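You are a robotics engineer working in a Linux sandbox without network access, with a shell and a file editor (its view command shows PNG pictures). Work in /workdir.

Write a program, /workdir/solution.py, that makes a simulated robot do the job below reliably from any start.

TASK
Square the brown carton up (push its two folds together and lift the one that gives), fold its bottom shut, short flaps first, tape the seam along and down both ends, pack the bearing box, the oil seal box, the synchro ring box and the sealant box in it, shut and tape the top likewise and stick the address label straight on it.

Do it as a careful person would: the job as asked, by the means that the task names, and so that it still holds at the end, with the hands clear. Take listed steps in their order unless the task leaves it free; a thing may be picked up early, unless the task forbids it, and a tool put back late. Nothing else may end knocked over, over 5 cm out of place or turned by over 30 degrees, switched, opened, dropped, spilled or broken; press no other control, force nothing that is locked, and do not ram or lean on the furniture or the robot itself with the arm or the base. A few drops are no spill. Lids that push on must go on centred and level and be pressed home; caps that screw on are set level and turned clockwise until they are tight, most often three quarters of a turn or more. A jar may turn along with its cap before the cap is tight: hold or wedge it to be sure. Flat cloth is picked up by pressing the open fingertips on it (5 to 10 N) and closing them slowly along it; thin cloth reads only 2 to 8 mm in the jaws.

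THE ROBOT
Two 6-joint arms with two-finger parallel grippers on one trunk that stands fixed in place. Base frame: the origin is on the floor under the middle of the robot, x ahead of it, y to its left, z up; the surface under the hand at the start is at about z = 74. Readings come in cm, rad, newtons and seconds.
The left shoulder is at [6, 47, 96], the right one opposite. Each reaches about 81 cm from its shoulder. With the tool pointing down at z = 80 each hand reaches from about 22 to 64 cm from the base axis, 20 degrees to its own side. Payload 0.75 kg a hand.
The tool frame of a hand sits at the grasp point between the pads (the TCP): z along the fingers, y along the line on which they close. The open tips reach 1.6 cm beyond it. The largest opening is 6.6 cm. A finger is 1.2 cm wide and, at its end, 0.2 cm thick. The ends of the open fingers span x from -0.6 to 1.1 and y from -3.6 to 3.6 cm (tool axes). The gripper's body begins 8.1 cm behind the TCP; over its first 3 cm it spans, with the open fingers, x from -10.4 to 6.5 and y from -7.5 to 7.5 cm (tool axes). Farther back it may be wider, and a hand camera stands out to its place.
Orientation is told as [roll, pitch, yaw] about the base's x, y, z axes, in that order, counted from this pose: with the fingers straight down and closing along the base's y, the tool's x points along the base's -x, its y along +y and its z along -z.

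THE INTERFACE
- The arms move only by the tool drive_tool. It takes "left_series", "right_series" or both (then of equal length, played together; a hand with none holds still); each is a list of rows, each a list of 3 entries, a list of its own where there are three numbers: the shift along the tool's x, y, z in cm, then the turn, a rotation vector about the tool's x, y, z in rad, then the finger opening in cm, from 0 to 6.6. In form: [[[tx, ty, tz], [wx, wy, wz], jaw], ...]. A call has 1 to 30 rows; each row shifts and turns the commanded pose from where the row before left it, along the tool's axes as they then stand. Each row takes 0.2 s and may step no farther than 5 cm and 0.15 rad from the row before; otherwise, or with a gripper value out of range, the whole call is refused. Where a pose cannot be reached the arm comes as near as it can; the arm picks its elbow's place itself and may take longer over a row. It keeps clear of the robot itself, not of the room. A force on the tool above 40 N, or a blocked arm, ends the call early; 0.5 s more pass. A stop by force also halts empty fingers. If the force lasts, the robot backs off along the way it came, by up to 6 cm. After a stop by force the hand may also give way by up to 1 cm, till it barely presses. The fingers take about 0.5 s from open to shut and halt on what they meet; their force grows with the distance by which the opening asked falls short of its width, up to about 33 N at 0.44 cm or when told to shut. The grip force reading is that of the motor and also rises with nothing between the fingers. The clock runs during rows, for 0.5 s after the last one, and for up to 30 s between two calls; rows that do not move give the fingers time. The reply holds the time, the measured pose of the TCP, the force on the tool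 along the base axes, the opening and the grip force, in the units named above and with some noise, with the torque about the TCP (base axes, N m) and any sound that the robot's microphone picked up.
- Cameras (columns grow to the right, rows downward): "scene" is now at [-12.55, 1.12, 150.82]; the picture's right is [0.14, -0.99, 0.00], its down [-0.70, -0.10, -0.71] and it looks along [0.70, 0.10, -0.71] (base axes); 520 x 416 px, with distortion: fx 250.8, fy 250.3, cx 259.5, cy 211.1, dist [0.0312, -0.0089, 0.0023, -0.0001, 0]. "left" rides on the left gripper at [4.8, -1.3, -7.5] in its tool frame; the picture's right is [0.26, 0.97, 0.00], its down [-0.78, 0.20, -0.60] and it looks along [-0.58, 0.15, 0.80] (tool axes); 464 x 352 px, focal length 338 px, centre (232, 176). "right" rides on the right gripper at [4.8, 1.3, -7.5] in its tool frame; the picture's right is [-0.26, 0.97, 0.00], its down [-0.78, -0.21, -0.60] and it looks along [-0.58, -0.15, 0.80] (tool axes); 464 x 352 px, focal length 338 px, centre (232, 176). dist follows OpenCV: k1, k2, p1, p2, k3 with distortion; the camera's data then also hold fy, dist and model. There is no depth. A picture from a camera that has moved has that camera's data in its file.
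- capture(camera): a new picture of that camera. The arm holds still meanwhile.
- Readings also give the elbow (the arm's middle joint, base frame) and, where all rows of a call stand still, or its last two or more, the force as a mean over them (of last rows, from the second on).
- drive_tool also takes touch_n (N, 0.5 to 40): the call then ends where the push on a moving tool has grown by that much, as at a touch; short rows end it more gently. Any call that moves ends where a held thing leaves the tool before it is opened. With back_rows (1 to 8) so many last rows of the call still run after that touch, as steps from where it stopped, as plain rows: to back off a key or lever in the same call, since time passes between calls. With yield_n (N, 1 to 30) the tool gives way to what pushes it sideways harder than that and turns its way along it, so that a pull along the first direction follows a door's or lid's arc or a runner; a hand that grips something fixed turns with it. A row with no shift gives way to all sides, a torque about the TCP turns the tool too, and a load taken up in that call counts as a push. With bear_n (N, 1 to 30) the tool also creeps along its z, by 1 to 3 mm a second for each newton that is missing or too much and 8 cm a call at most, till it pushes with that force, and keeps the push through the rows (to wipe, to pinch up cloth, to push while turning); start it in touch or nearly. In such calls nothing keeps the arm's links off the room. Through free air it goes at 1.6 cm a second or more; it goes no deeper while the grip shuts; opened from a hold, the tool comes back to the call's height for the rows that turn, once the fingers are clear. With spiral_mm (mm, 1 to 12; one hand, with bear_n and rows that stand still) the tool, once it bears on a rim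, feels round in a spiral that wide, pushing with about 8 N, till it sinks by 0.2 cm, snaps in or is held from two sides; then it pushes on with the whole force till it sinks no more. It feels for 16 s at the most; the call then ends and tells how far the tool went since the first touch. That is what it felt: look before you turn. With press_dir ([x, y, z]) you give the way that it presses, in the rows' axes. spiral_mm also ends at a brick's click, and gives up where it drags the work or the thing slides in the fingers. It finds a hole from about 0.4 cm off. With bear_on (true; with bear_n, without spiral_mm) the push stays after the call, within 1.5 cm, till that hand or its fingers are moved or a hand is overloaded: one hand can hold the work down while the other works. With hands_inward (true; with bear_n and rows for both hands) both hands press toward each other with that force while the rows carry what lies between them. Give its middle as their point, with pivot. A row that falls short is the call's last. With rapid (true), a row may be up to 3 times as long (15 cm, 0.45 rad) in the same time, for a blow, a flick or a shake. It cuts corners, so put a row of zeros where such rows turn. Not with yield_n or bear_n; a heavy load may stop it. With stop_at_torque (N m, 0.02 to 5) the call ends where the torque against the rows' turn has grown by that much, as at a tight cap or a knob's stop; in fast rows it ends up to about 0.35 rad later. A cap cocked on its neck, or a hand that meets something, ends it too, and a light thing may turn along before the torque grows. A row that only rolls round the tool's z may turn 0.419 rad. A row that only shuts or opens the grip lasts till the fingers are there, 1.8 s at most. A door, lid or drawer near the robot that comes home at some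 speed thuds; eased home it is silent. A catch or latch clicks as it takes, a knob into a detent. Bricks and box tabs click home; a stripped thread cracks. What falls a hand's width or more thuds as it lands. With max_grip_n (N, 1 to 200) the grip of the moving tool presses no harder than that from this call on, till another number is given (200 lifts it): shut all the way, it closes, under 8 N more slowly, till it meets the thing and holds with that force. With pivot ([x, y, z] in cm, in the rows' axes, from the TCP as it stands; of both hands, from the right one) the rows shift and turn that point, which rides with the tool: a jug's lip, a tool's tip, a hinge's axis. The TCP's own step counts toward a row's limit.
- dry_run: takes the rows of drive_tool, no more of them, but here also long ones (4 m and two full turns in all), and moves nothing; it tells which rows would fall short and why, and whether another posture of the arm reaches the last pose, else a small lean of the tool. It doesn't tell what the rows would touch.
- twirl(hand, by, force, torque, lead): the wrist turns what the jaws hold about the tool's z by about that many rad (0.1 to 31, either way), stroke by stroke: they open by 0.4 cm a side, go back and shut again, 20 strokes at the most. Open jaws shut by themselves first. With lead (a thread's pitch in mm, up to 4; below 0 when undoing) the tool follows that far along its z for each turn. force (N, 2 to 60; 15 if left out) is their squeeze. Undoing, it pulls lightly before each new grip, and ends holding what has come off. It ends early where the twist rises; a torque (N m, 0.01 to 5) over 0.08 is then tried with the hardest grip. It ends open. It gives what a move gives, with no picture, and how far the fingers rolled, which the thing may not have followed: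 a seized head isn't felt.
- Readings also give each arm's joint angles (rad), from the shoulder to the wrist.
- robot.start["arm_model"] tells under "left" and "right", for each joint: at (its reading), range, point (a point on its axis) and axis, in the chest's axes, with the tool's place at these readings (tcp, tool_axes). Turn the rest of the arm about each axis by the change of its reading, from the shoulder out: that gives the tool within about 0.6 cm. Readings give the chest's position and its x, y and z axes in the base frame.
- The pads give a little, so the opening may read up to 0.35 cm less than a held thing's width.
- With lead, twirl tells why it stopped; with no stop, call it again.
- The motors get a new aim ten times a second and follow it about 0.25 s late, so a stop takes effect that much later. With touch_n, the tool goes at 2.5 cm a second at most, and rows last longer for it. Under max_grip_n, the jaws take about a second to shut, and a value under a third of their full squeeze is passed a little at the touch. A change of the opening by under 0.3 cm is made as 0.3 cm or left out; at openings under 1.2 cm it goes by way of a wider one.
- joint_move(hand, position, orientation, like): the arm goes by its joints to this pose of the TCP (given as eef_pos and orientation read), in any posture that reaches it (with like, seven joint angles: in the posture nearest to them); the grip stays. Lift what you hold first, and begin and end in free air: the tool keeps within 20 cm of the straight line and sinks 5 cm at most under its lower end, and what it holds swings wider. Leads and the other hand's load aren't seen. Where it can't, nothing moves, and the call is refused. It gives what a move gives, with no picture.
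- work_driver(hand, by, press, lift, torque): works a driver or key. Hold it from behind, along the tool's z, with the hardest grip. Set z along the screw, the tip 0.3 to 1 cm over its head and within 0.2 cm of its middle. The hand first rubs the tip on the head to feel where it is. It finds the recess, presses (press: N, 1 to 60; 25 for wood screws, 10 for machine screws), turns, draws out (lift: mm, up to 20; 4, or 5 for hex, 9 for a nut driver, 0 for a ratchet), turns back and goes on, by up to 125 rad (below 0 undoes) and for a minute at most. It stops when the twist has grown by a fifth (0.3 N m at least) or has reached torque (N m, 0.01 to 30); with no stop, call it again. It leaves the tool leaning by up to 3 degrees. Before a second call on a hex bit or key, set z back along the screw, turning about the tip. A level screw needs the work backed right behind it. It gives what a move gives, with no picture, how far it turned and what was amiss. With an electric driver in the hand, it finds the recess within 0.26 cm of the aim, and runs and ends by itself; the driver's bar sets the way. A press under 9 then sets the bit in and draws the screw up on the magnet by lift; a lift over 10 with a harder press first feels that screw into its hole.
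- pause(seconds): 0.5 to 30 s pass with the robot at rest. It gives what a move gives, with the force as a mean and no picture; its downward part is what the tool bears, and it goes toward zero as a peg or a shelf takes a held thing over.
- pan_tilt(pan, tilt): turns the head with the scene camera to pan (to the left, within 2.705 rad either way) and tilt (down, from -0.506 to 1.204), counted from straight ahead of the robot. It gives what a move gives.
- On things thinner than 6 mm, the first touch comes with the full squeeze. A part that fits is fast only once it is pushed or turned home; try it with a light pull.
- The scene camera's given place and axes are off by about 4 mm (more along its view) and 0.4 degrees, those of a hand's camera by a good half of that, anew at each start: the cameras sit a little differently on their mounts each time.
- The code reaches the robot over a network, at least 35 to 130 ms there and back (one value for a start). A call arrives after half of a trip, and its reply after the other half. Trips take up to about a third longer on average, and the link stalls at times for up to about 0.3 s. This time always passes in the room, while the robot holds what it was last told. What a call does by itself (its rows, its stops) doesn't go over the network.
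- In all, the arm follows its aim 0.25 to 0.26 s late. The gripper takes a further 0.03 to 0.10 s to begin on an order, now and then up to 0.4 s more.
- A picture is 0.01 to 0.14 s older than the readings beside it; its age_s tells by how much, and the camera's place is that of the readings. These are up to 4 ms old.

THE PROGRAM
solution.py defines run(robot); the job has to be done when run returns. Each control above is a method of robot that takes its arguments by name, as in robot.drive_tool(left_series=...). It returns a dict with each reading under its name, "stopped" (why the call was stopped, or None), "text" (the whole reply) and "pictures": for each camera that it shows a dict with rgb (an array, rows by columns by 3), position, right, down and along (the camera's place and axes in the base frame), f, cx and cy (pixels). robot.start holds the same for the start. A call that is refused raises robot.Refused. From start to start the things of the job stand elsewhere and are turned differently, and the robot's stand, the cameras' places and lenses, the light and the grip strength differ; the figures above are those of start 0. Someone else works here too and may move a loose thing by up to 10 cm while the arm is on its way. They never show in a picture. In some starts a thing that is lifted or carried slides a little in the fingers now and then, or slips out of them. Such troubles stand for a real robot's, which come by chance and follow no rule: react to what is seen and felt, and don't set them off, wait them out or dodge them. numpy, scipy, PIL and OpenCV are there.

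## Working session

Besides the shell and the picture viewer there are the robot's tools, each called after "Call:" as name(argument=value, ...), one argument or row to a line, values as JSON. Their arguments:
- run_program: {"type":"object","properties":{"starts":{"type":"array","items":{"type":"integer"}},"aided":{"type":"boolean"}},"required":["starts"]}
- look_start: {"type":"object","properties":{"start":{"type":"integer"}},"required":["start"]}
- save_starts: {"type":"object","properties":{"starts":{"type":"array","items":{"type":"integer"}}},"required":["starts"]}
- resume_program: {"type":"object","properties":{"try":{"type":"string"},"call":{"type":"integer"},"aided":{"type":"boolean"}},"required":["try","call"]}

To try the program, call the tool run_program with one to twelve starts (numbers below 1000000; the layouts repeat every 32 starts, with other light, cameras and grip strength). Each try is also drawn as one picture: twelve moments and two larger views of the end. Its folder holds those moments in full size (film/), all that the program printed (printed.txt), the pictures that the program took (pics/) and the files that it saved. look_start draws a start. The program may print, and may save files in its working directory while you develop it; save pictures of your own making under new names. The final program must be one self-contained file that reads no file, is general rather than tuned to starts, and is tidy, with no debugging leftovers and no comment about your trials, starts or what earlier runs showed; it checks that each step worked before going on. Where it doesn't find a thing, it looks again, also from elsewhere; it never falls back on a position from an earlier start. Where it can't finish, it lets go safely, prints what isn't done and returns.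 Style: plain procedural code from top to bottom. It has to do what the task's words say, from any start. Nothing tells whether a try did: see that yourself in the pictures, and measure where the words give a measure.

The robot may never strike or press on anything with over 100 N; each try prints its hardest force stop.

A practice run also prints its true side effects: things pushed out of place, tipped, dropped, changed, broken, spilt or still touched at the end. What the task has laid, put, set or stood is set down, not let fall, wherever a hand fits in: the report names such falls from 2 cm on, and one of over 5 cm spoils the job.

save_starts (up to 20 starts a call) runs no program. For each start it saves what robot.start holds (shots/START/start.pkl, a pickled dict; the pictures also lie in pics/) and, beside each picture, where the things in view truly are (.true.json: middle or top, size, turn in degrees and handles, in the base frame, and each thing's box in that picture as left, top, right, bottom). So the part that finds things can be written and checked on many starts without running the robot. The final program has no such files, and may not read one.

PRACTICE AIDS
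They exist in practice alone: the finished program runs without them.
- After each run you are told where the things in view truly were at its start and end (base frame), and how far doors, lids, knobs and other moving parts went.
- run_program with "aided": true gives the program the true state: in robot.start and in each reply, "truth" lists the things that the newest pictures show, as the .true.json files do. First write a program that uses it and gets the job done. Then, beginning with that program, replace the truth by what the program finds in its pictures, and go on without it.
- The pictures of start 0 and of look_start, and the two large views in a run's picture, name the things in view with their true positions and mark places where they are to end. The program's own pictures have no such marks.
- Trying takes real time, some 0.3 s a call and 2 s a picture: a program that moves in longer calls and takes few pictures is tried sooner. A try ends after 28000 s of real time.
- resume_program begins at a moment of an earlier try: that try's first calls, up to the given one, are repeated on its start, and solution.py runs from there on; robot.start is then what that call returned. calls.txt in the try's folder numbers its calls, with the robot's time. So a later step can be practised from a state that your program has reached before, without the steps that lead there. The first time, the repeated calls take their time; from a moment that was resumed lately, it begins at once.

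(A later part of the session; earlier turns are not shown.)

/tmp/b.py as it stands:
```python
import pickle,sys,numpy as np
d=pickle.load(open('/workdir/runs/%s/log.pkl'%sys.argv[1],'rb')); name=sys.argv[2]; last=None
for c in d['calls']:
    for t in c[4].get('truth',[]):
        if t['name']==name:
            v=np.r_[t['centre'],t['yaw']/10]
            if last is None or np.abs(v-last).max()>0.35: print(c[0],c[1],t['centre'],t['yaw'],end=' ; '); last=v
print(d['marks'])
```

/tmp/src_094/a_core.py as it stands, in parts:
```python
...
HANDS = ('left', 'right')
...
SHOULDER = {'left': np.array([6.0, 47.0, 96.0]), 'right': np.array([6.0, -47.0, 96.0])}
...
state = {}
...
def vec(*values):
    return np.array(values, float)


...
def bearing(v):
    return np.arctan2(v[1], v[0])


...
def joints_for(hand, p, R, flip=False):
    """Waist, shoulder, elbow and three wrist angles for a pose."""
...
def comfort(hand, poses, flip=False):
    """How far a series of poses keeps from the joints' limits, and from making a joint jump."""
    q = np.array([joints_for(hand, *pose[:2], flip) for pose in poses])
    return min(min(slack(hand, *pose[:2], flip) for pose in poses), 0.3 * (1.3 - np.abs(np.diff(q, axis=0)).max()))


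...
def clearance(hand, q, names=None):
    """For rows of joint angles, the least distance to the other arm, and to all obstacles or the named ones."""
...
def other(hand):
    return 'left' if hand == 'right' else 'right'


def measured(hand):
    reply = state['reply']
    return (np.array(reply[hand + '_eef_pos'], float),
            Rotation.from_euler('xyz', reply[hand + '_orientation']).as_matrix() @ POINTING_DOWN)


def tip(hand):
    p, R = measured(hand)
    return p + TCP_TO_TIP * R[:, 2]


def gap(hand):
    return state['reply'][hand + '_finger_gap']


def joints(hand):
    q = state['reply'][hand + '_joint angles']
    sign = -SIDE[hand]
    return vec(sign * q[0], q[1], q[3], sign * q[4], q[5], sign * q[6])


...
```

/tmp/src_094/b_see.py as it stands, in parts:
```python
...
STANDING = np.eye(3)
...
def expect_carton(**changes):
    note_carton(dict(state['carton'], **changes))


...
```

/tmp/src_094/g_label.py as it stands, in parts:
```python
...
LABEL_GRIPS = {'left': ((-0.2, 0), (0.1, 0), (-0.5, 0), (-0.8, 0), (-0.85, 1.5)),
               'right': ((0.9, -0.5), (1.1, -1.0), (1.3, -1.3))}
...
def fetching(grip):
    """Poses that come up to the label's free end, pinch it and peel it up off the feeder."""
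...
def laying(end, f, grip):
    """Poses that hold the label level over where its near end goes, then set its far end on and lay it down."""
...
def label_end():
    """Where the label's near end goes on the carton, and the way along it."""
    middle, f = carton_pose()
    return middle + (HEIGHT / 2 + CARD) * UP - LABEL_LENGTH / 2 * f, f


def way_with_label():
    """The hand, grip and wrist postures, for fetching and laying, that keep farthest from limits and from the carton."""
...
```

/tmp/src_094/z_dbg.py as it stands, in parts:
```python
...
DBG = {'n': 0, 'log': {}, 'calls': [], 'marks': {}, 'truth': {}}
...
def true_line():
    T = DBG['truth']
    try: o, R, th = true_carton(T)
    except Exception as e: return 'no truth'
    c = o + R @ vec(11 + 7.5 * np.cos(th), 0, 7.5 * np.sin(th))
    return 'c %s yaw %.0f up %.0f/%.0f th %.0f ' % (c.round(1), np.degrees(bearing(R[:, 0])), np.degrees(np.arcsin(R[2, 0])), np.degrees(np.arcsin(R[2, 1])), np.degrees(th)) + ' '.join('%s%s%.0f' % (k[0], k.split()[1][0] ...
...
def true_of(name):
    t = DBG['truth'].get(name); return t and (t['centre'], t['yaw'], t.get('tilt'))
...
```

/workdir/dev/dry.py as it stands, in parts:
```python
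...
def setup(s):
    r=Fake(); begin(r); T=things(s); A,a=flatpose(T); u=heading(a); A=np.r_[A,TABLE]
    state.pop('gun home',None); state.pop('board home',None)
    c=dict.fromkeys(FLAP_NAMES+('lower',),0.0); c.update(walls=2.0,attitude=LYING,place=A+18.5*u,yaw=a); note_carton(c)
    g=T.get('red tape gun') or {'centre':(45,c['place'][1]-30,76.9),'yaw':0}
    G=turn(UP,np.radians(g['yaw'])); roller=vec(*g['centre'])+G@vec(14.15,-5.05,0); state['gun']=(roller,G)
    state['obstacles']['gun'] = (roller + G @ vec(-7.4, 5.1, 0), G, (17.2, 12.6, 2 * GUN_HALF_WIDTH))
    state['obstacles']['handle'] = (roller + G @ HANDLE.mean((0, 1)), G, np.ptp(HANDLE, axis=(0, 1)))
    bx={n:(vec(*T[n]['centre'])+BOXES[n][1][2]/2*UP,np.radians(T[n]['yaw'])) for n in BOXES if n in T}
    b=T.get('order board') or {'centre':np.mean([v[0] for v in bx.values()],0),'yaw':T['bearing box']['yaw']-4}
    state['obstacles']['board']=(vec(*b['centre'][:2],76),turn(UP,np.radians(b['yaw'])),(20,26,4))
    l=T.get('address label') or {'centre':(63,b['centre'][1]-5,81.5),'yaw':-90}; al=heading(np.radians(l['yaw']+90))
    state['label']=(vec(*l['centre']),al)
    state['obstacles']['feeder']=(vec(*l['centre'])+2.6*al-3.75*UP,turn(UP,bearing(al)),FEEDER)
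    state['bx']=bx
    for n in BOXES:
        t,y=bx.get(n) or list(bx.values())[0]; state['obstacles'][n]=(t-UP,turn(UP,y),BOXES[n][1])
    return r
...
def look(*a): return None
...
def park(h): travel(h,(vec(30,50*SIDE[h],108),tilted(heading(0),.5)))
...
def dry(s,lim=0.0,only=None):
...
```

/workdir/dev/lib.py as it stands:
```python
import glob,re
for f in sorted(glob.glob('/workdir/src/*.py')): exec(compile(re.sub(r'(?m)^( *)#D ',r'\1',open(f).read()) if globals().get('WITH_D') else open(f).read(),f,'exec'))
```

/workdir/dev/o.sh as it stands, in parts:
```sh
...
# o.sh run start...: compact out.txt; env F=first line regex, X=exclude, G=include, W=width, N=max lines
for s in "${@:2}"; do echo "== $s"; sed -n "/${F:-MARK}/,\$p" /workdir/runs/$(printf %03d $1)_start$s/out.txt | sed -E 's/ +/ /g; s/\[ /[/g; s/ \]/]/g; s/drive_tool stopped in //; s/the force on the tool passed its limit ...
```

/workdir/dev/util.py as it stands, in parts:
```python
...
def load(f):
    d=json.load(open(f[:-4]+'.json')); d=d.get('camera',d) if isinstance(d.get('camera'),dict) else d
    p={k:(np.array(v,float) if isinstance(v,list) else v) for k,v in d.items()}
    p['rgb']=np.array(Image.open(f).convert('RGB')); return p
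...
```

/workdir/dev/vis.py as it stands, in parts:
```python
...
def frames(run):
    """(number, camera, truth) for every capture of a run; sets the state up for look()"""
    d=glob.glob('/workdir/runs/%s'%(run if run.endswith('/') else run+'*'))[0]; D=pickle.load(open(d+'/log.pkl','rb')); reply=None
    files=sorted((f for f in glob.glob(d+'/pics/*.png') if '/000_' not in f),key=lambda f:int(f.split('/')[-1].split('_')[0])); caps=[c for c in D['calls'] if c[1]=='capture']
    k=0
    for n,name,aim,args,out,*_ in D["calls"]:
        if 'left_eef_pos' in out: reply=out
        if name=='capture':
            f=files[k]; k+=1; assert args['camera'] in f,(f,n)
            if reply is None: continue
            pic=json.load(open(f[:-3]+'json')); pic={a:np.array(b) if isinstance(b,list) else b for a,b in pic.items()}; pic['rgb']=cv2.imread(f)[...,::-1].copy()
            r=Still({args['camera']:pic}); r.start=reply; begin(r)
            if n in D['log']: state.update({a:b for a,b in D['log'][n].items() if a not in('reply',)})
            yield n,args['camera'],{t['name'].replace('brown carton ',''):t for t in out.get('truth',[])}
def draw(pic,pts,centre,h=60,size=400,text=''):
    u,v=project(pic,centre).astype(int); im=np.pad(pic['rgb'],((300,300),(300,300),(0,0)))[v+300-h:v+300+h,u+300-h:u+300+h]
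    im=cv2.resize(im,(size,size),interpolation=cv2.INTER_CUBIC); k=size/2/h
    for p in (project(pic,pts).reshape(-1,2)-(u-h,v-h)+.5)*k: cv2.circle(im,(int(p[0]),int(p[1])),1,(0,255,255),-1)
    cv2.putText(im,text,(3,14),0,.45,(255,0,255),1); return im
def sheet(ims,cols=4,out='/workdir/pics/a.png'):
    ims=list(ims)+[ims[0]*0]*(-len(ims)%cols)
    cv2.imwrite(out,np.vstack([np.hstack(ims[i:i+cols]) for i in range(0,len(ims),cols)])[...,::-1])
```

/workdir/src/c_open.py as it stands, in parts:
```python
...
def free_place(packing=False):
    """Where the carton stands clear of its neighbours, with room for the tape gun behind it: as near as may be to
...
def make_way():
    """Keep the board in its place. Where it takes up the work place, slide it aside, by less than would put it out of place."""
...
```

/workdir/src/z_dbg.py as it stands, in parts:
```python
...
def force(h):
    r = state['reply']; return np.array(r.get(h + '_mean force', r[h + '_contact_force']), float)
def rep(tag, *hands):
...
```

View /workdir/pics/a.png

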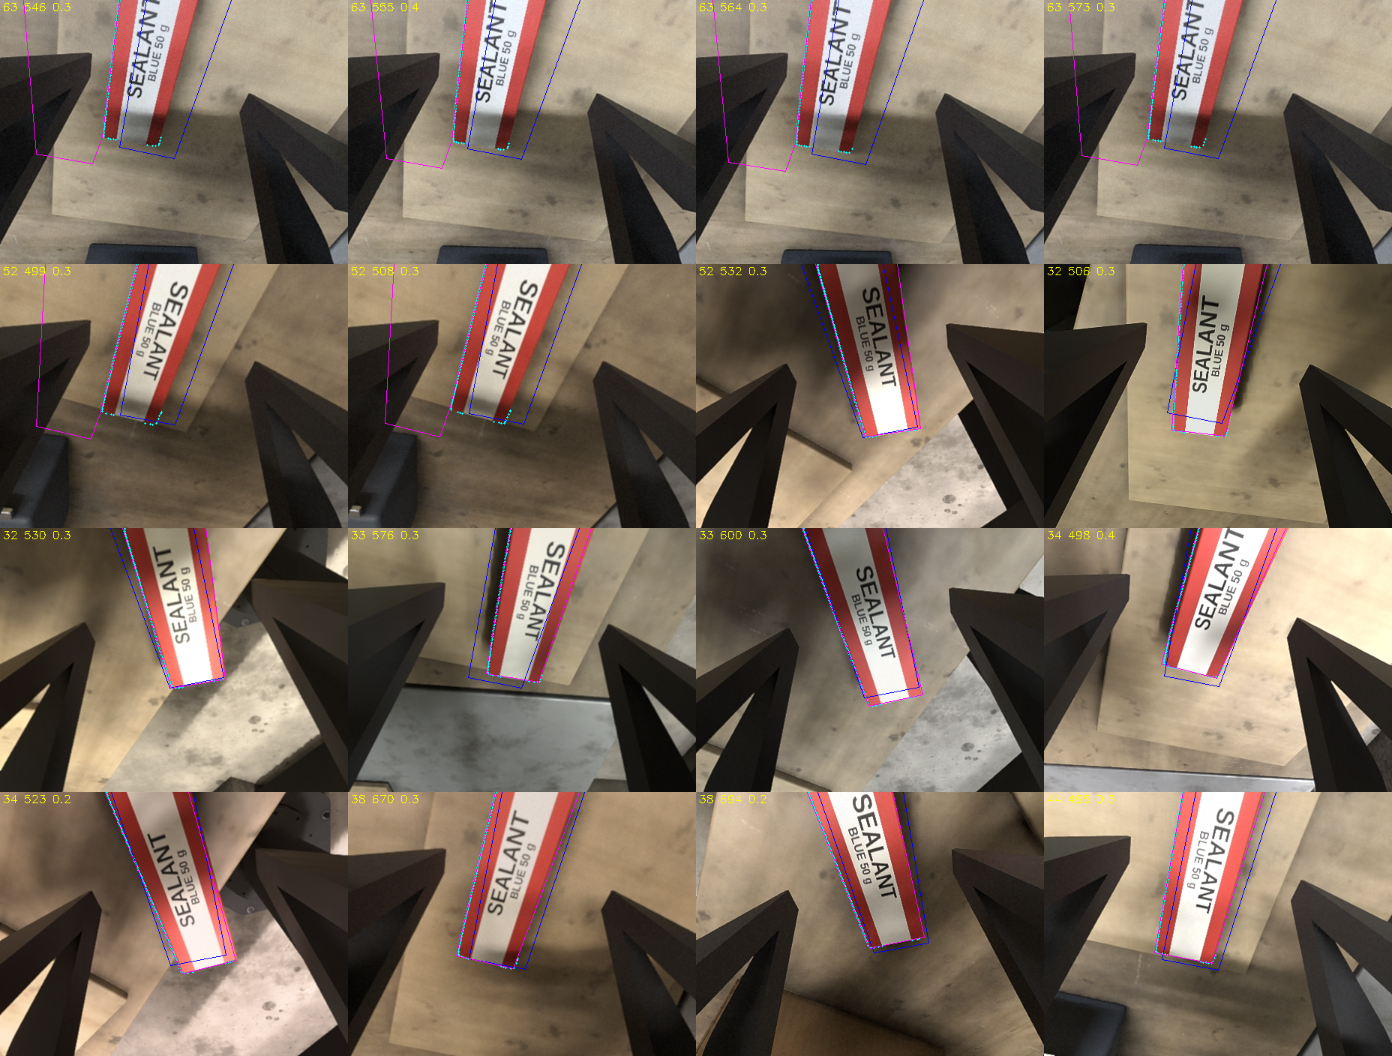

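```bash
cd /workdir && for s in 32 33 34 38 44 52 55; do echo "== $s"; sed -n '/MARK 13/,$p' runs/094_start$s/out.txt | sed -E 's/ +/ /g; s/\[ /[/g; s/ \]/]/g; s/\. / /g; s/ [bflr][BT]-?[0-9]+//g; s/ th 90//; s/ up -?0\/90//; s/drive_tool stopped in //; s/\(the readings.*//; s/; the commanded.*//; s/([0-9]\.[0-9])[0-9]+/\1/g; s/array//g; s/Not done.*//; s/np.float64//g' | grep -v -E "SAW|MARK" | cut -c1-150 | head -19; done
```

```text
== 32
label way (0.1, 'left', (-0.2, 0, -1.5), True, True)
pinched [61.0 17.9 83.1] ([64.8, 17.2, 82.1], -101.0, 0)
off [62.6 17.7 94.6] ([65.9, 17.3, 91.6], -104.0, 35)
 held label [40 -11.9 91.8] [-4 17 -0.] miss 0.3
over [35.8 -11.0 92.4] ([39.4, -11.8, 91.2], -95.0, 19) c [40.1 -11.3 79.2] yaw -2
 held label [40.2 -11.3 92.7] [-1 17 1.] miss 0.3
over [35.9 -10.5 93.3] ([39.5, -11.2, 92.2], -93.0, 18) c [40.1 -11.3 79.2] yaw -2
down [35.7 -10.3 85.2] ([39.8, -11.2, 85.7], -95.0, 4)
out ([39.5, -11.1, 84.6], -96.0, 2) c [40.1 -11.3 79.2] yaw -2
label [-0.5 0.2 0.] -3.7 ([39.5, -11.1, 84.6], -96.0, 2) c [40.2 -11.3 79.2] yaw -2
The job is done.
== 33
label way (0.1, 'left', (-0.2, 0, -1.5), True, True)
pinched [54.0 21.6 81.9] ([58.1, 22.0, 82.0], -86.0, 0)
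off [55.9 21.7 94.7] ([59.5, 22.4, 92.8], -86.0, 30)
 held label [46.4 -9.8 92.] [10 -35 -1.] miss 0.9
over [39.1 -10.4 92.4] ([42.7, -9.6, 92.3], -89.0, 18) c [43.5 -10.4 79.2] yaw 2 th 89
 held label [41.4 -10.3 92.1] [-7 14 2.] miss 0.2
over [36.4 -10.1 92.9] ([40.1, -10.1, 92.6], -98.0, 18) c [43.5 -10.4 79.2] yaw 2 th 89
 held label [45.6 -10.3 93.1] [18 -35 -4.] miss 0.9
over [38.5 -11.1 93.5] ([42.2, -10.3, 93.3], -90.0, 16) c [43.5 -10.4 79.2] yaw 2 th 89
down [36.7 -9.2 85.6] ([41.0, -9.8, 85.5], -107.0, 1)
out ([40.7, -9.7, 84.5], -108.0, 0) c [43.4 -10.4 79.2] yaw 2 th 89
label [-2.5 0.9 0.] -18.8 ([40.7, -9.7, 84.5], -108.0, 0) c [43.4 -10.4 79.2] yaw 2 th 89
Stopped, as the label is askew 
== 34
label way (0.1, 'left', (-0.8, 0, -1.5), True, True)
pinched [62.5 14.8 81.9] ([66.8, 13.2, 82.1], -110.0, 2)
off [64.5 14.1 94.9] ([68.4, 12.8, 92.8], -114.0, 31)
 held label [41.9 -12.7 92.1] [-11 21 15.] miss 0.6
over [38.6 -10.9 92.7] ([42.2, -12.4, 90.3], -98.0, 21) c [43.5 -11.2 79.2] yaw -3
 held label [43 -11 92.1] [3 19 5.] miss 0.5
over [39.7 -9.7 93.1] ([43.4, -11.0, 90.7], -89.0, 20) c [43.5 -11.2 79.2] yaw -3
 held label [42.7 -11.3 91.5] [-3 20 5.] miss 0.6
over [39.6 -9.8 92.7] ([43.2, -11.2, 90.2], -95.0, 21) c [43.5 -11.2 79.2] yaw -3
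down [40.2 -9.7 86.2] ([44.1, -10.9, 85.6], -93.0, 2)
out ([43.9, -10.9, 84.5], -93.0, 1) c [43.6 -11.2 79.2] yaw -3
label [0.3 0.4 0.] 1.0 ([43.9, -10.9, 84.5], -93.0, 0) c [43.6 -11.2 79.2] yaw -3
The job is done.
== 38
label way (0.0, 'left', (-0.8, 1.5, -1.5), False, False)
pinched [58.6 -9.4 80.7] ([62.8, -11.3, 81.6], -92.0, 0)
#971 STOP row 6 (left hand): the force on the tool passed its limit at 40 N 
#973 STOP row 19 (left hand): the force on the tool passed its limit at 40 N 
off [61.2 -8.8 85.5] ([64.7, -11.0, 84.4], -98.0, 19)
#975 STOP joint_move stopped (left hand): the force on the tool passed its limit at 40 N 
REFUSED joint_move it found no way there; nothing moved
REFUSED joint_move it found no way there; nothing moved
REFUSED joint_move it found no way there; nothing moved
 held label [41.5 -12.9 91.5] [46 17 20.] miss 0.3
over [34.4 -15.4 92.3] ([40.9, -12.6, 90.7], -49.0, 23) c [39 -17.3 79.2] yaw -1
#989 OUT OF REACH ['left row 3 (row 3: joint 4 at its end (1 is at the shoulder); short']
 held label [40.9 -14.3 90.8] [-85 42 -61.] miss 0.5
over [33.9 -15.0 91.6] ([40.7, -13.5, 90.3], -63.0, 23) c [39 -17.3 79.2] yaw -1
 held label [41.3 -18 93.4] [63 18 20.] miss 0.3
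over [35.8 -22.6 94.2] ([41.3, -18.3, 91.9], -30.0, 24) c [39 -17.3 79.2] yaw -1
down [31.7 -19.6 91.1] ([37.7, -18.5, 88.5], -70.0, 39)
out ([34.1, -18.8, 84.5], -63.0, 0) c [38.2 -17.9 79.2] yaw -1
label [-4.0 -0.9 0.] 28.0 ([34.3, -18.7, 84.5], -63.0, 0) c [38.4 -17.8 79.2] yaw -1
== 44
label way (0.2, 'left', (-0.2, 0, -1.5), True, True)
pinched [57.6 11.2 82.4] ([61.9, 11.2, 82.3], -91.0, 2)
off [59.5 11.3 94.7] ([62.9, 11.1, 92.1], -93.0, 33)
 held label [40.2 -11.4 91.5] [0 20 6.] miss 0.6
over [36.1 -10.9 92.4] ([40.5, -11.3, 90.2], -90.0, 20) c [40.6 -10.9 79.2] yaw 2
down [36.5 -10.5 86.1] ([40.9, -11.2, 85.6], -90.0, 2)
#857 STOP row 3 (left hand): the force on the tool passed its limit at 40 N 
out ([38.9, -9.2, 84.5], -90.0, 0) c [38.9 -8.9 79.2] yaw 3
#860 STOP joint_move stopped (left hand): the force on the tool passed its limit at 40 N 
Stopped, as the carton is nowhere to be seen 
== 52
label way (0.1, 'left', (-0.8, 0, -1.5), True, True)
pinched [57.0 11.1 82.7] ([61.4, 11.7, 82.4], -84.0, 10)
off [58.6 11.4 94.6] ([62.5, 12.5, 92.0], -84.0, 33)
 held label [40.5 -12.2 91.9] [-1 23 9.] miss 0.8
over [36.6 -11.7 92.3] ([40.5, -12.2, 90.4], -88.0, 22) c [41.3 -11.8 79.2] yaw 3
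 held label [40.7 -11.6 93.8] [2 25 7.] miss 1.1
 held label [38.5 -11.2 96.2] [1 26 9.] miss 1.2
Once more, as the label is not in the hand
REFUSED joint_move it found no way there; nothing moved
REFUSED joint_move it found no way there; nothing moved
Stopped, as the label is nowhere to be seen 
== 55
label way (0.0, 'right', (1.3, -1.3, 1.5), True, True)
pinched [60.3 -11.6 81.5] ([64.8, -10.1, 82.1], -86.0, 2)
off [62.5 -11.5 94.7] ([66.6, -10.5, 93.3], -83.0, 31)
 held label [39.1 -18.1 91.7] [-3 13 -13.] miss 0.3
over [33.5 -19.0 93.1] ([38.1, -18.0, 92.0], -88.0, 20) c [38.2 -17.7 79.2] yaw 3
 held label [37.4 -17.5 92.2] [4 15 -18.] miss 0.3
over [32.1 -18.9 93.2] ([36.6, -17.5, 92.2], -83.0, 20) c [38.2 -17.7 79.2] yaw 3
#1031 STOP row 3 (right hand): the force on the tool passed its limit at 40 N 
down [33.7 -19.1 86.7] ([38.2, -17.4, 86.2], -83.0, 17)
#1038 STOP row 1 (right hand): the force on the tool passed its limit at 48 N 
out ([37.7, -17.5, 84.5], -82.0, 1) c [38.3 -17.6 79.2] yaw 3
REFUSED joint_move the controller broke the call off; the robot may have moved
label [-0.3 0.1 0.] 4.0 ([37.7, -17.5, 84.5], -82.0, 0) c [38.3 -17.6 79.2] yaw 3
The job is done.
```

```bash
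cd /workdir && cat > /tmp/t15.py <<'E'
exec(open('/workdir/dev/vis.py').read())
for run in sys.argv[1:]:
    D=pickle.load(open('/workdir/runs/%s/log.pkl'%run,'rb')); C=[c for c in D['calls'] if c[1]!='capture' and 'left_eef_pos' in c[4]]
    txt=open('/workdir/runs/%s/out.txt'%run).read()
    h=re.findall(r"label way \(.*?'(left|right)'",txt)
    if not h: continue
    h=h[-1]
    idx=[i for i in range(1,len(C)) if C[i][5]['jaw'][h]==1.5 and C[i-1][5]['jaw'][h]==0]
    if not idx: continue
    print('==',run,h)
    for c in C[idx[-1]-1:idx[-1]+4]:
        o=c[4]; state['reply']=o; T={t['name'].replace('brown carton ',''):t for t in o.get('truth',[])}; DBG['truth']=T
        print(c[0],tip(h).round(1),'lag',(measured(h)[0]-c[2][h][0]).round(1),'F',np.round(o[h+'_contact_force']).astype(int),'gap',gap(h),'| other',tip(other(h)).round(1),np.round(o[other(h)+'_contact_force']).astype(int),true_of('address label'),true_line()[:26],(o['stopped'] or '')[:20],''.join(l[6:30] for l in o['text'].split('\n') if l.startswith('heard')))
E
python3 /tmp/t15.py 094_start{32,33,34,38,44,55} 093_start{1,18,28,4,5,55,6} | sed -E 's/ +/ /g; s/\[ /[/g; s/ \]/]/g'
```

```text
== 094_start32 left
830 [35.8 -10.3 85.1] lag [0.1 0.4 -0.7] F [0 1 3] gap 0.01 | other [40.2 -11. 84.9] [-3 -8 29] ([39.8, -11.2, 85.6], -95.0, 2) c [40.1 -11.3 79.2] yaw 
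831 [35.7 -10.3 84.9] lag [-0.1 0.3 -0.8] F [-3 12 4] gap 1.5 | other [40.3 -10.9 84.9] [-3 -8 29] ([39.6, -11.1, 85.1], -95.0, 2) c [40.1 -11.3 79.2] yaw 
832 [30.8 -8.8 85.] lag [0.9 0.3 -1.3] F [5 -13 -1] gap 1.45 | other [40.3 -10.9 84.9] [-4 -8 28] ([39.6, -11.0, 84.6], -95.0, 2) c [40.2 -11.2 79.2] yaw 
833 [27. -8.4 90.1] lag [-0. 0. -2.2] F [1 -15 -3] gap 1.51 | other [40.3 -10.9 84.9] [-5 -8 27] ([39.6, -11.0, 84.6], -95.0, 2) c [40.2 -11.2 79.2] yaw 
834 [27. -8.3 90.1] lag [-0. 0.1 -2.2] F [1 -12 -4] gap 1.51 | other [39.6 -11.3 89.] [0 1 -6] ([39.5, -11.1, 84.6], -96.0, 2) c [40.1 -11.3 79.2] yaw 
== 094_start33 left
935 [36.8 -9.3 85.5] lag [0.2 0.2 -0.3] F [0 1 5] gap 0.0 | other [43.7 -10.4 84.4] [1 -4 22] ([41.0, -9.8, 85.4], -107.0, 1) c [43.5 -10.4 79.2] yaw 
936 [36.7 -9.2 85.2] lag [0.1 0.3 -0.6] F [0 3 3] gap 1.5 | other [43.7 -10.3 84.4] [0 -4 21] ([40.9, -9.6, 85.0], -107.0, 1) c [43.5 -10.3 79.2] yaw 
937 [31.3 -6.1 84.] lag [0. 0.4 -2.1] F [4 -9 -4] gap 1.5 | other [43.7 -10.3 84.4] [-1 -4 22] ([40.9, -9.5, 84.8], -107.0, 1) c [43.5 -10.3 79.2] yaw 
938 [28.6 -4.9 90.3] lag [-0.1 0.1 -1.8] F [2 -8 -4] gap 1.5 | other [43.7 -10.3 84.4] [-2 -5 22] ([40.9, -9.5, 84.9], -107.0, 1) c [43.5 -10.3 79.2] yaw 
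939 [28.6 -4.8 90.2] lag [-0.1 0.2 -1.8] F [2 -8 -5] gap 1.5 | other [43.1 -10.7 88.7] [1 0 -6] ([40.7, -9.7, 84.5], -108.0, 0) c [43.4 -10.4 79.2] yaw 
== 094_start34 left
806 [40.3 -9.8 86.2] lag [0.2 0.1 0.2] F [0 1 7] gap 0.04 | other [43.1 -11.1 84.8] [0 -5 27] ([44.1, -10.9, 85.6], -93.0, 2) c [43.5 -11.3 79.2] yaw 
807 [40.7 -9.7 86.8] lag [0.6 0.1 0.9] F [1 0 3] gap 1.48 | other [43.2 -11. 84.8] [-2 -5 26] ([44.2, -10.8, 85.6], -93.0, 2) c [43.6 -11.3 79.2] yaw 
808 [37.3 -5.2 86.3] lag [1.1 -0.1 0.6] F [8 -10 5] gap 1.37 | other [43.2 -11. 84.8] [-3 -6 25] ([44.0, -10.8, 85.1], -93.0, 2) c [43.6 -11.2 79.2] yaw 
809 [34.2 -2.7 89.9] lag [0. 0.2 -1.7] F [3 -7 -6] gap 1.52 | other [43.2 -11. 84.8] [-3 -6 26] ([44.0, -10.8, 85.1], -93.0, 2) c [43.6 -11.2 79.2] yaw 
810 [34.1 -2.6 89.9] lag [-0. 0.3 -1.7] F [4 -7 -6] gap 1.52 | other [42.9 -11.4 88.9] [3 1 -5] ([43.9, -10.9, 84.5], -93.0, 1) c [43.6 -11.2 79.2] yaw 
== 094_start38 left
1009 [32.1 -19.2 90.9] lag [0.4 0.4 -0.2] F [2 -1 -6] gap 0.0 | other [39.5 -16.2 84.9] [1 1 25] ([37.1, -18.3, 88.4], -69.0, 80) c [39. -17.3 79.2] yaw 
1010 [31.6 -19.4 91.1] lag [-0.2 0.2 0.] F [-2 0 -5] gap 1.49 | other [39.4 -16.2 84.7] [0 -1 25] ([37.0, -17.3, 87.9], -63.0, 50) c [39. -17.3 79.2] yaw 
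1011 [30.9 -15.5 91.7] lag [-0.4 -1.9 0.] F [3 -11 -5] gap 1.49 | other [39.4 -16.2 84.7] [1 -1 26] ([34.7, -18.2, 85.2], -63.0, 0) c [39. -17.3 79.2] yaw 
1012 [30.5 -12.5 98.4] lag [-0.1 0.1 0.7] F [4 -10 -2] gap 1.49 | other [39.4 -16.2 84.7] [1 0 25] ([34.8, -18.2, 85.0], -63.0, 0) c [39. -17.3 79.2] yaw 
1013 [30.5 -12.4 98.3] lag [-0.1 0.2 0.6] F [3 -10 -4] gap 1.49 | other [38.1 -17.3 89.] [0 0 -5] ([34.1, -18.8, 84.5], -63.0, 0) c [38.2 -17.9 79.2] yaw 
== 094_start44 left
854 [36.6 -10.6 86.1] lag [0.2 0.2 0.3] F [-2 3 8] gap 0.02 | other [40.7 -10.5 85.1] [-4 -7 27] ([40.9, -11.2, 85.5], -90.0, 0) c [40.6 -10.9 79.2] yaw 
855 [36.7 -10.5 86.1] lag [0.3 0.2 0.4] F [0 2 0] gap 1.51 | other [40.7 -10.4 85.1] [-3 -7 26] ([40.7, -11.1, 85.1], -90.0, 0) c [40.6 -10.8 79.2] yaw 
856 [32.8 -9. 85.8] lag [2.3 0.5 0.3] F [6 -9 6] gap 1.36 | other [40.7 -10.4 85.1] [-5 -7 28] ([40.6, -11.1, 84.9], -90.0, 0) c [40.6 -10.8 79.2] yaw 
857 [31. -7.1 85.8] lag [3.5 1.6 -5.7] F [-2 4 0] gap 1.51 | other [38.9 -8.5 85.1] [-3 -2 1] ([38.9, -9.1, 84.6], -90.0, 0) c [38.9 -8.8 79.2] yaw 3 u stopped in row 3 (le 
858 [31.1 -7.1 85.8] lag [0.1 -0. 0.] F [-2 4 0] gap 1.53 | other [39.2 -8.6 85.1] [-11 -4 19] ([38.9, -9.1, 84.5], -89.0, 0) c [38.9 -8.8 79.2] yaw 3 u 
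== 094_start55 right
1037 [33.7 -19.1 86.8] lag [1.1 -0.3 1.7] F [3 -4 29] gap 0.0 | other [39.4 -17.6 84.9] [-4 8 12] ([38.1, -17.4, 86.2], -83.0, 23) c [38.3 -17.6 79.2] yaw 
1038 [33.9 -19.1 87.5] lag [1.3 -0.4 2.5] F [-4 -2 7] gap 1.36 | other [39.3 -17.6 85.] [0 1 0] ([38.1, -17.4, 86.3], -83.0, 22) c [38.3 -17.6 79.2] yaw stopped in row 1 (ri 
1039 [33.9 -19.2 87.4] lag [-0. -0. -0.1] F [-1 -1 2] gap 0.31 | other [39.4 -18. 85.] [5 -5 7] ([38.3, -17.4, 86.5], -82.0, 27) c [38.3 -17.6 79.2] yaw 
1040 [33.3 -25. 87.5] lag [0.1 0.1 -0.6] F [4 1 -8] gap 1.5 | other [39.4 -18.1 85.] [4 -3 8] ([37.8, -17.5, 85.1], -82.0, 11) c [38.3 -17.6 79.2] yaw 
1041 [32.9 -27.9 93.7] lag [0.1 0.1 -0.4] F [5 1 -5] gap 1.5 | other [39.4 -18.1 85.] [3 -3 9] ([37.8, -17.5, 84.9], -82.0, 8) c [38.3 -17.6 79.2] yaw 
```

```bash
cd /workdir && cat > /tmp/t16.py <<'E'
exec(open('/workdir/dev/vis.py').read())
ims=[]
for n,c,T in frames('094_start44/'):
    if n>835 and c=='scene' and len(ims)<4:
        pic=look(); ims.append(draw(pic,np.zeros((1,3)),tip('left'),70,560,str(n)))
sheet(ims,2)
E
python3 /tmp/t16.py; ls runs/094_start44/ runs/094_start44/film; sed -n '850,862p' runs/094_start44/calls.txt | cut -c1-200
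```

```text
runs/094_start44/:
calls.txt
film
film.png
log.pkl
out.txt
pics
printed.txt
solution.py

runs/094_start44/film:
00_0s.png
01_225s.png
02_480s.png
03_606s.png
04_712s.png
05_826s.png
06_892s.png
07_949s.png
08_1054s.png
09_1064s.png
10_1119s.png
11_1128s.png
850 1096.6 s drive_tool
851 1097.5 s drive_tool
852 1098.5 s drive_tool
853 1100.1 s drive_tool
854 1102.5 s drive_tool
855 1105.2 s drive_tool
856 1106.6 s drive_tool
857 1108.0 s drive_tool
858 1109.3 s drive_tool
859 1111.2 s joint_move
860 1112.6 s drive_tool
861 1114.9 s joint_move
862 1114.9 s capture
```

View /workdir/pics/a.png

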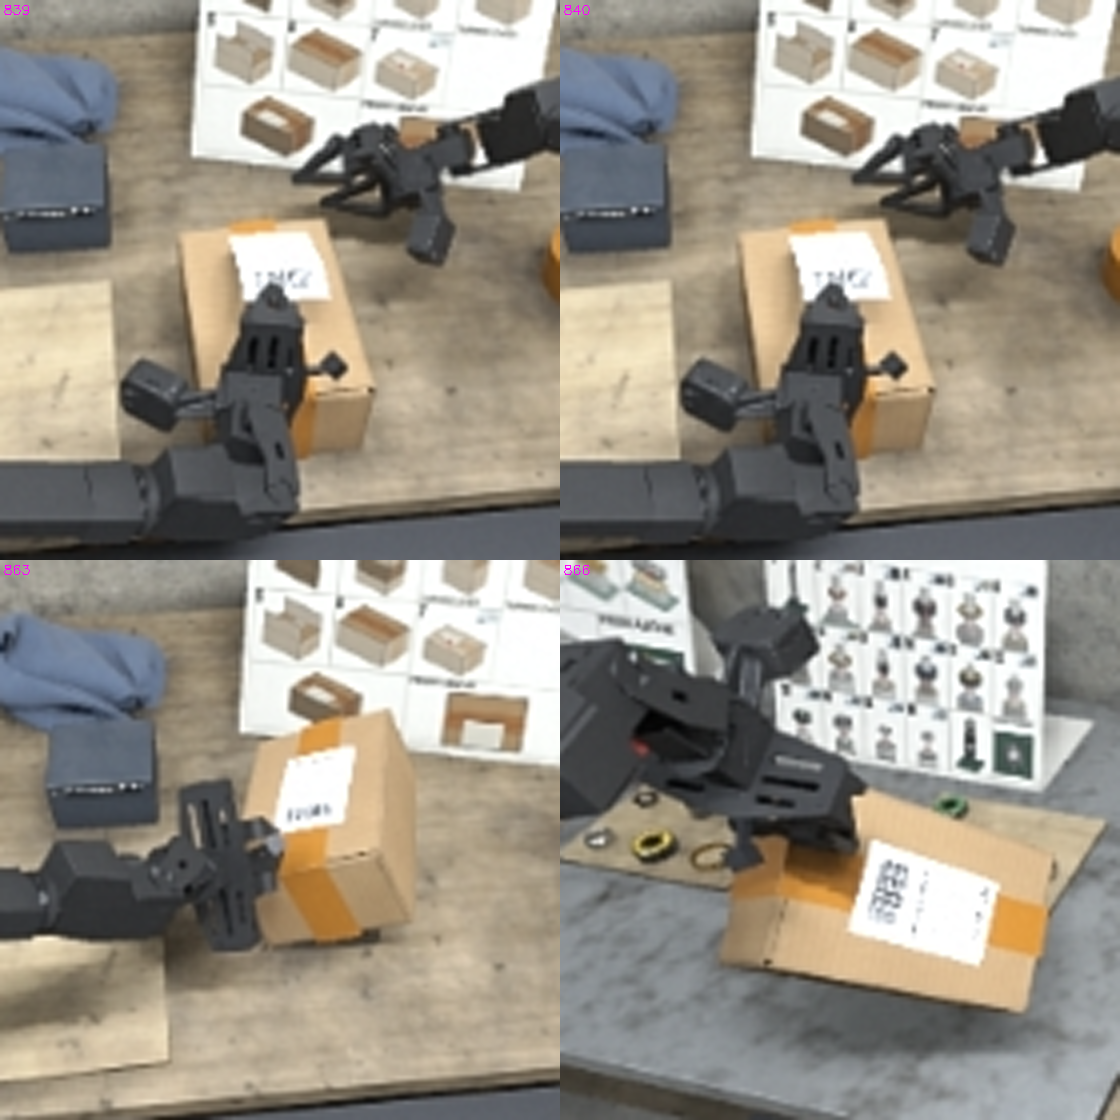

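```bash
cd /workdir && cat /tmp/t3.py; cat dev/layouts.py | head -30
```

```text
import sys; sys.argv=['x']; __name__='m'
exec(open('/workdir/dev/dry.py').read())
for s in range(32):
    setup(s); make_way(); expect_carton(attitude=STANDING,walls=90,place=free_place()+vec(.3,-1,0),yaw=0.12,lower=90,left=88,right=88,far=90,near=90)
    for h in HANDS: park(h)
    hand,grip,a,b=way_with_label()
    sl=[slack(hand,*p[:2],a) for p in fetching(grip)]
    room=[clearance(hand, [joints_for(hand, *pose) for pose in fetching(grip)], [n]).min() for n in ('carton','table','feeder','gun')]
    m,f=carton_pose()
    print(s,state['label'][0][:2].round(),np.degrees(bearing(state['label'][1])).round(),hand,np.round(grip,2),int(a),int(b),'%.2f %.2f'%(comfort(hand,fetching(grip),a),comfort(hand,laying(*label_end(),grip),b)), np.round(room,1), 'L %.2f'%min(slack('left',*tip_at(m+z*UP,tilted(-np.cross(UP,f),0.9))) for z in (3.4,11.4)) if hand=='right' else '')
import json,glob,numpy as np
def things(s):
    T={}
    for f in glob.glob('/workdir/shots/%d/pics/*.true.json'%s):
        for t in json.load(open(f))['things']: T[t['name'].replace('brown carton ','')]=t
    return T
def rect(c,yaw,sx,sy):
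    a=np.radians(yaw); u=np.array([np.cos(a),np.sin(a)]); v=np.array([-u[1],u[0]])
    return np.array([c[:2]+i*sx/2*u+j*sy/2*v for i,j in ((-1,-1),(1,-1),(1,1),(-1,1))])

def flatpose(T):
    off={'brown carton':(11,0),'left wall':(7.5,0),'right wall':(29.5,0),'back wall':(26,0),'front bottom flap':(11,-8.85),'back bottom flap':(26,-8.85),'left bottom flap':(7.5,-8.5),'right bottom flap':(29.5,-8.5),'front top flap':(11,8.85),'back top flap':(26,8.85),'left top flap':(7.5,8.5),'right top flap':(29.5,8.5)}
    m=np.array([off[k] for k in off if k in T]); w=np.array([T[k]['centre'][:2] for k in off if k in T])
    z=np.vdot((m-m.mean(0))@[1,1j],(w-w.mean(0))@[1,1j]); a=np.angle(z); A=w.mean(0)@[1,1j]-np.exp(1j*a)*(m.mean(0)@[1,1j])
    return np.array([A.real,A.imag]),a
if __name__=='__main__':
  for s in range(32):
    T=things(s); A,a=flatpose(T); u=np.array([np.cos(a),np.sin(a)])
    b=T.get('order board'); g=T.get('red tape gun')
    print(s,'A',A.round(),'yaw %.0f'%np.degrees(a),'dL %.0f'%np.hypot(*(A-[6,47])),'C',(A+37*u).round(),'B',b and (np.round(b['centre'][:2]),b['yaw']),'G',g and (np.round(g['centre'][:2]),g['yaw']),'lab',np.round(T.get('address label',{}).get('centre',[0,0])[:2]))
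```

```bash
cd /workdir && cat > /tmp/t17.py <<'E'
import sys; sys.argv=['x']; __name__='m'
exec(open('/workdir/dev/dry.py').read())
for s in range(32):
    setup(s); make_way(); expect_carton(attitude=STANDING,walls=90,place=free_place()+vec(.3,-0.5,0),yaw=0.0,lower=90,left=88,right=88,far=90,near=90)
    for h in HANDS: park(h)
    hand,grip,a,b=way_with_label()
    reach=max(np.linalg.norm(p[0]-20*p[1][:,2]-SHOULDER[hand]) for p in fetching(grip))
    o='%d lab %s %.0f carton %s | %s %s %d%d reach %.1f'%(s,state['label'][0][:2].round(),np.degrees(bearing(state['label'][1])),state['carton']['place'][:2].round(),hand[0],np.round(grip,1),a,b,reach)
    if state['label'][0][1]<4:
      for g in ((*pl,r) for pl in LABEL_GRIPS['right'] for r in (np.pi/2,-np.pi/2)):
        room=clearance('right',[joints_for('right',*p) for p in fetching(g)],['carton']).min()
        o+=' | %.2f %.2f %.1f'%(max(comfort('right',fetching(g),k) for k in (0,1)),max(comfort('right',laying(*label_end(),g),k) for k in (0,1)),room)
    print(o)
E
python3 /tmp/t17.py | grep " lab " | sed -E 's/ +/ /g; s/\[ /[/g; s/ \]/]/g; s/\. / /g'
```

```text
0 lab [65 17.] -11 carton [42 -12.] | l [-0.2 0 -1.6] 11 reach 43.7
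1 lab [58 22.] 4 carton [42 -12.] | l [-0.2 0 -1.6] 11 reach 37.5
2 lab [67 13.] -21 carton [42 -12.] | l [-0.2 0 -1.6] 11 reach 47.2
3 lab [64 17.] 5 carton [42 -12.] | l [-0.2 0 -1.6] 11 reach 45.7
4 lab [64 9.] -2 carton [42 -12.] | l [-0.2 0 -1.6] 11 reach 49.3
5 lab [64 8.] 5 carton [42 -12.] | l [-0.2 0 -1.6] 11 reach 51.8
6 lab [63 -11.] -2 carton [39 -18.] | l [-0.8 1.5 -1.6] 00 reach 58.4 | 0.32 0.15 -5.1 | 0.32 0.15 -5.1 | 0.33 0.14 -2.9 | 0.33 0.14 -2.9 | 0.30 0.16 -2.3 | 0.30 0.16 -2.5
7 lab [59 9.] -4 carton [42 -12.] | l [-0.2 0 -1.6] 11 reach 44.7
8 lab [70 18.] -1 carton [42 -12.] | l [-0.2 0 -1.6] 11 reach 48.1
9 lab [63 -7.] 0 carton [40 -16.] | l [-0.8 1.5 -1.6] 00 reach 55.8 | 0.31 0.16 -5.1 | 0.31 0.16 -5.1 | 0.30 0.15 -3.2 | 0.30 0.15 -3.2 | 0.23 0.16 -2.3 | 0.23 0.16 -2.5
10 lab [64 13.] -1 carton [42 -12.] | l [-0.2 0 -1.6] 11 reach 46.9
11 lab [62 16.] 14 carton [42 -12.] | l [-0.2 0 -1.6] 11 reach 46.5
12 lab [62 11.] -1 carton [42 -12.] | l [-0.2 0 -1.6] 11 reach 46.1
13 lab [59 12.] 17 carton [42 -12.] | l [-0.2 0 -1.6] 11 reach 48.5
14 lab [61 17.] 0 carton [42 -12.] | l [-0.2 0 -1.6] 11 reach 41.5
15 lab [63 18.] 0 carton [42 -12.] | l [-0.2 0 -1.6] 11 reach 43.4
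16 lab [66 9.] 3 carton [42 -12.] | l [-0.2 0 -1.6] 11 reach 51.2
17 lab [65 10.] -7 carton [42 -12.] | l [-0.2 0 -1.6] 11 reach 48.8
18 lab [63 5.] -19 carton [40 -14.] | l [-0.8 0 -1.6] 11 reach 51.8
19 lab [59 8.] 3 carton [42 -12.] | l [-0.2 0 -1.6] 11 reach 48.1
20 lab [61 12.] 7 carton [42 -12.] | l [-0.2 0 -1.6] 11 reach 47.2
21 lab [63 11.] -5 carton [42 -12.] | l [-0.2 0 -1.6] 11 reach 46.6
22 lab [63 12.] 2 carton [42 -12.] | l [-0.2 0 -1.6] 11 reach 47.3
23 lab [65 -10.] 4 carton [39 -18.] | r [1.3 -1.3 1.6] 11 reach 54.5 | 0.32 0.15 -2.8 | 0.32 0.15 -2.8 | 0.28 0.14 -2.3 | 0.28 0.14 -2.5 | 0.19 0.16 -1.1 | 0.19 0.16 -2.5
24 lab [59 8.] 28 carton [42 -12.] | l [-0.8 0 -1.6] 11 reach 46.5
25 lab [63 13.] -7 carton [42 -12.] | l [-0.2 0 -1.6] 11 reach 44.8
26 lab [60 -7.] 7 carton [39 -18.] | l [-0.8 1.5 -1.6] 11 reach 53.6 | 0.32 0.15 -6.2 | 0.32 0.15 -6.2 | 0.32 0.14 -3.9 | 0.32 0.14 -3.9 | 0.25 0.16 -2.3 | 0.25 0.16 -2.5
27 lab [62 13.] -6 carton [42 -12.] | l [-0.2 0 -1.6] 11 reach 44.5
28 lab [65 -12.] 6 carton [39 -18.] | r [1.3 -1.3 1.6] 00 reach 55.0 | 0.33 0.15 -2.3 | 0.33 0.15 -2.5 | 0.27 0.14 -1.5 | 0.27 0.14 -2.5 | 0.17 0.16 0.7 | 0.17 0.16 -2.5
29 lab [65 9.] 6 carton [42 -12.] | l [-0.2 0 -1.6] 11 reach 51.4
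30 lab [69 17.] 10 carton [42 -12.] | l [-0.2 0 -1.6] 11 reach 50.4
31 lab [61 17.] 1 carton [42 -12.] | l [-0.2 0 -1.6] 11 reach 42.5
```

```bash
cd /workdir && cat > /tmp/t18.py <<'E'
exec(open('/workdir/dev/vis.py').read())
D=pickle.load(open('/workdir/runs/%s/log.pkl'%sys.argv[1],'rb')); h={'l':'left','r':'right'}[sys.argv[4]]
for c in D['calls']:
    if int(sys.argv[2])<=c[0]<=int(sys.argv[3]) and 'left_eef_pos' in c[4]:
        o=c[4]; state['reply']=o; DBG['truth']={t['name'].replace('brown carton ',''):t for t in o.get('truth',[])}
        print(c[0],c[1][:5],tip(h).round(1),'lag',(measured(h)[0]-c[2][h][0]).round(1),'F',np.round(o[h+'_contact_force']).astype(int),'q',joints(h).round(2),gap(h),true_of(sys.argv[5]) if len(sys.argv)>5 else '',(o['stopped'] or '')[:18])
E
python3 /tmp/t18.py 094_start38 964 982 l "address label" | sed -E 's/ +/ /g; s/\[ /[/g; s/ \]/]/g'; python3 /tmp/b.py 094_start38 "order board" | head -12; grep -A12 -i "side effect" runs/094_start38/printed.txt | head; grep -E "^board|work place" runs/094_start38/out.txt | cut -c1-150
```

```text
964 drive [56.5 -7.5 81.6] lag [-0.4 0.2 -1.2] F [-8 9 4] q [-0.8 1.06 1.11 -2.91 0.28 1.37] 3.0 ([62.8, -11.3, 81.5], -92.0, 0) 
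965 drive [58.8 -9.7 81.7] lag [-0.2 0.2 -1.3] F [-6 11 5] q [-0.8 1.19 0.83 -2.71 0.14 1.16] 3.0 ([62.8, -11.3, 81.5], -92.0, 0) 
966 drive [58.9 -9.6 81.6] lag [0.1 0.3 -1.5] F [3 -4 0] q [-0.8 1.19 0.83 -2.73 0.14 1.19] 3.0 ([62.8, -11.3, 81.5], -92.0, 0) 
967 drive [58.6 -9.4 80.7] lag [-0.2 0.5 -2.4] F [1 -3 1] q [-0.8 1.2 0.85 -2.75 0.14 1.21] 0.53 ([62.8, -11.3, 81.6], -92.0, 0) 
968 drive [58.7 -9.3 80.8] lag [-0.5 0.6 -4.4] F [5 -7 -9] q [-0.8 1.19 0.84 -2.61 0.12 1.06] 0.55 ([62.8, -11.3, 81.6], -92.0, 0) 
969 drive [59. -9.2 81.1] lag [-1.3 1. -8.7] F [2 -5 -24] q [-0.8 1.19 0.81 -2.04 0.08 0.48] 0.59 ([62.9, -11.3, 81.8], -92.0, 1) 
970 drive [61.2 -9.4 85.7] lag [-0.3 1.2 -9.8] F [4 -4 -24] q [-0.77 1.18 0.68 -0.98 0.11 -0.58] 0.32 ([64.7, -11.5, 84.5], -97.0, 19) 
971 drive [61.2 -9.4 86.] lag [0.4 1.5 -15.3] F [-2 3 -1] q [-0.77 1.18 0.66 -0.67 0.15 -0.91] 0.32 ([64.7, -11.5, 84.7], -97.0, 21) stopped in row 6 (
972 drive [61.3 -9.3 85.9] lag [0.1 0.1 -0.1] F [-3 4 2] q [-0.77 1.18 0.66 -0.68 0.15 -0.91] 0.32 ([64.7, -11.4, 84.6], -97.0, 21) 
973 drive [61.2 -8.9 85.6] lag [0.3 1.6 -12.2] F [-4 4 1] q [-0.77 1.17 0.7 -0.79 0.13 -0.79] 0.34 ([64.6, -11.1, 84.4], -98.0, 19) stopped in row 19 
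974 drive [61.3 -8.9 85.5] lag [0.1 0.1 -0.] F [-5 5 1] q [-0.77 1.17 0.7 -0.79 0.13 -0.79] 0.34 ([64.7, -11.0, 84.4], -98.0, 19) 
975 joint [58.9 -7.5 81.5] lag [-2.2 1.3 -3.8] F [-18 13 5] q [-0.77 1.13 0.82 -0.55 0.2 -1.07] 0.76 ([62.5, -9.9, 82.0], -98.0, 0) stopped (left hand
976 drive [58.9 -7.6 81.5] lag [0.1 -0.1 0.] F [-21 14 6] q [-0.77 1.13 0.81 -0.56 0.2 -1.06] 0.73 ([62.5, -9.9, 82.0], -98.0, 0) 
979 joint [54.8 -7.2 82.1] lag [-4.1 0.2 0.8] F [12 -11 9] q [-0.86 1. 0.95 0.19 0.31 -0.33] 0.5 ([59.0, -9.1, 82.2], -105.0, 14) 
980 joint [48.5 -7.2 80.6] lag [-4. 0.8 0.1] F [7 -13 -1] q [-1.01 0.93 1.14 0.94 0.44 0.53] 0.0 ([51.1, -9.2, 77.9], 54.0, 105) 
982 joint [44.7 -9.7 87.1] lag [-4.2 -1.8 3.2] F [5 -12 -6] q [-1.14 0.83 1.31 1.71 0.55 1.31] 0.0 ([46.5, -5.8, 82.6], 50.0, 66) 
9 joint_move [42.2, 2.8, 74.4] 72.0 ; 19 drive_tool [42.0, 3.5, 74.4] 71.0 ; 23 drive_tool [42.8, 6.5, 74.4] 71.0 ; 305 drive_tool [42.9, 6.9, 74.4] 72.0 ; 309 drive_tool [43.2, 7.4, 74.4] 74.0 ; 980 joint_move [43.4, 7.8, 74.4] 76.0 ; {'0 finding the things': 0, '1 making way for the carton': 7, '2 squaring the carton up': 25, '3 standing it bottom up': 79, '4 keeping the board in its place': 99, '5 shutting and taping its bottom': 100, '6 turning it over': 431, '7 opening its top': 473, '8 packing the bearing box': 507, '9 packing the oil seal box': 561, '10 packing the synchro ring box': 612, '11 packing the sealant box': 663, '12 shutting and taping its top': 715, '13 putting the label on': 957, '14 pressing the label down': 1013}
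board [42.36  2.84 74.  ] 72.0 None
board [43.04  6.58 74.  ] 71.0 None
work place [ 39. -17.  74.]
board [42.95  6.62 74.  ] 71.0 None
work place [ 39. -17.  74.]
```

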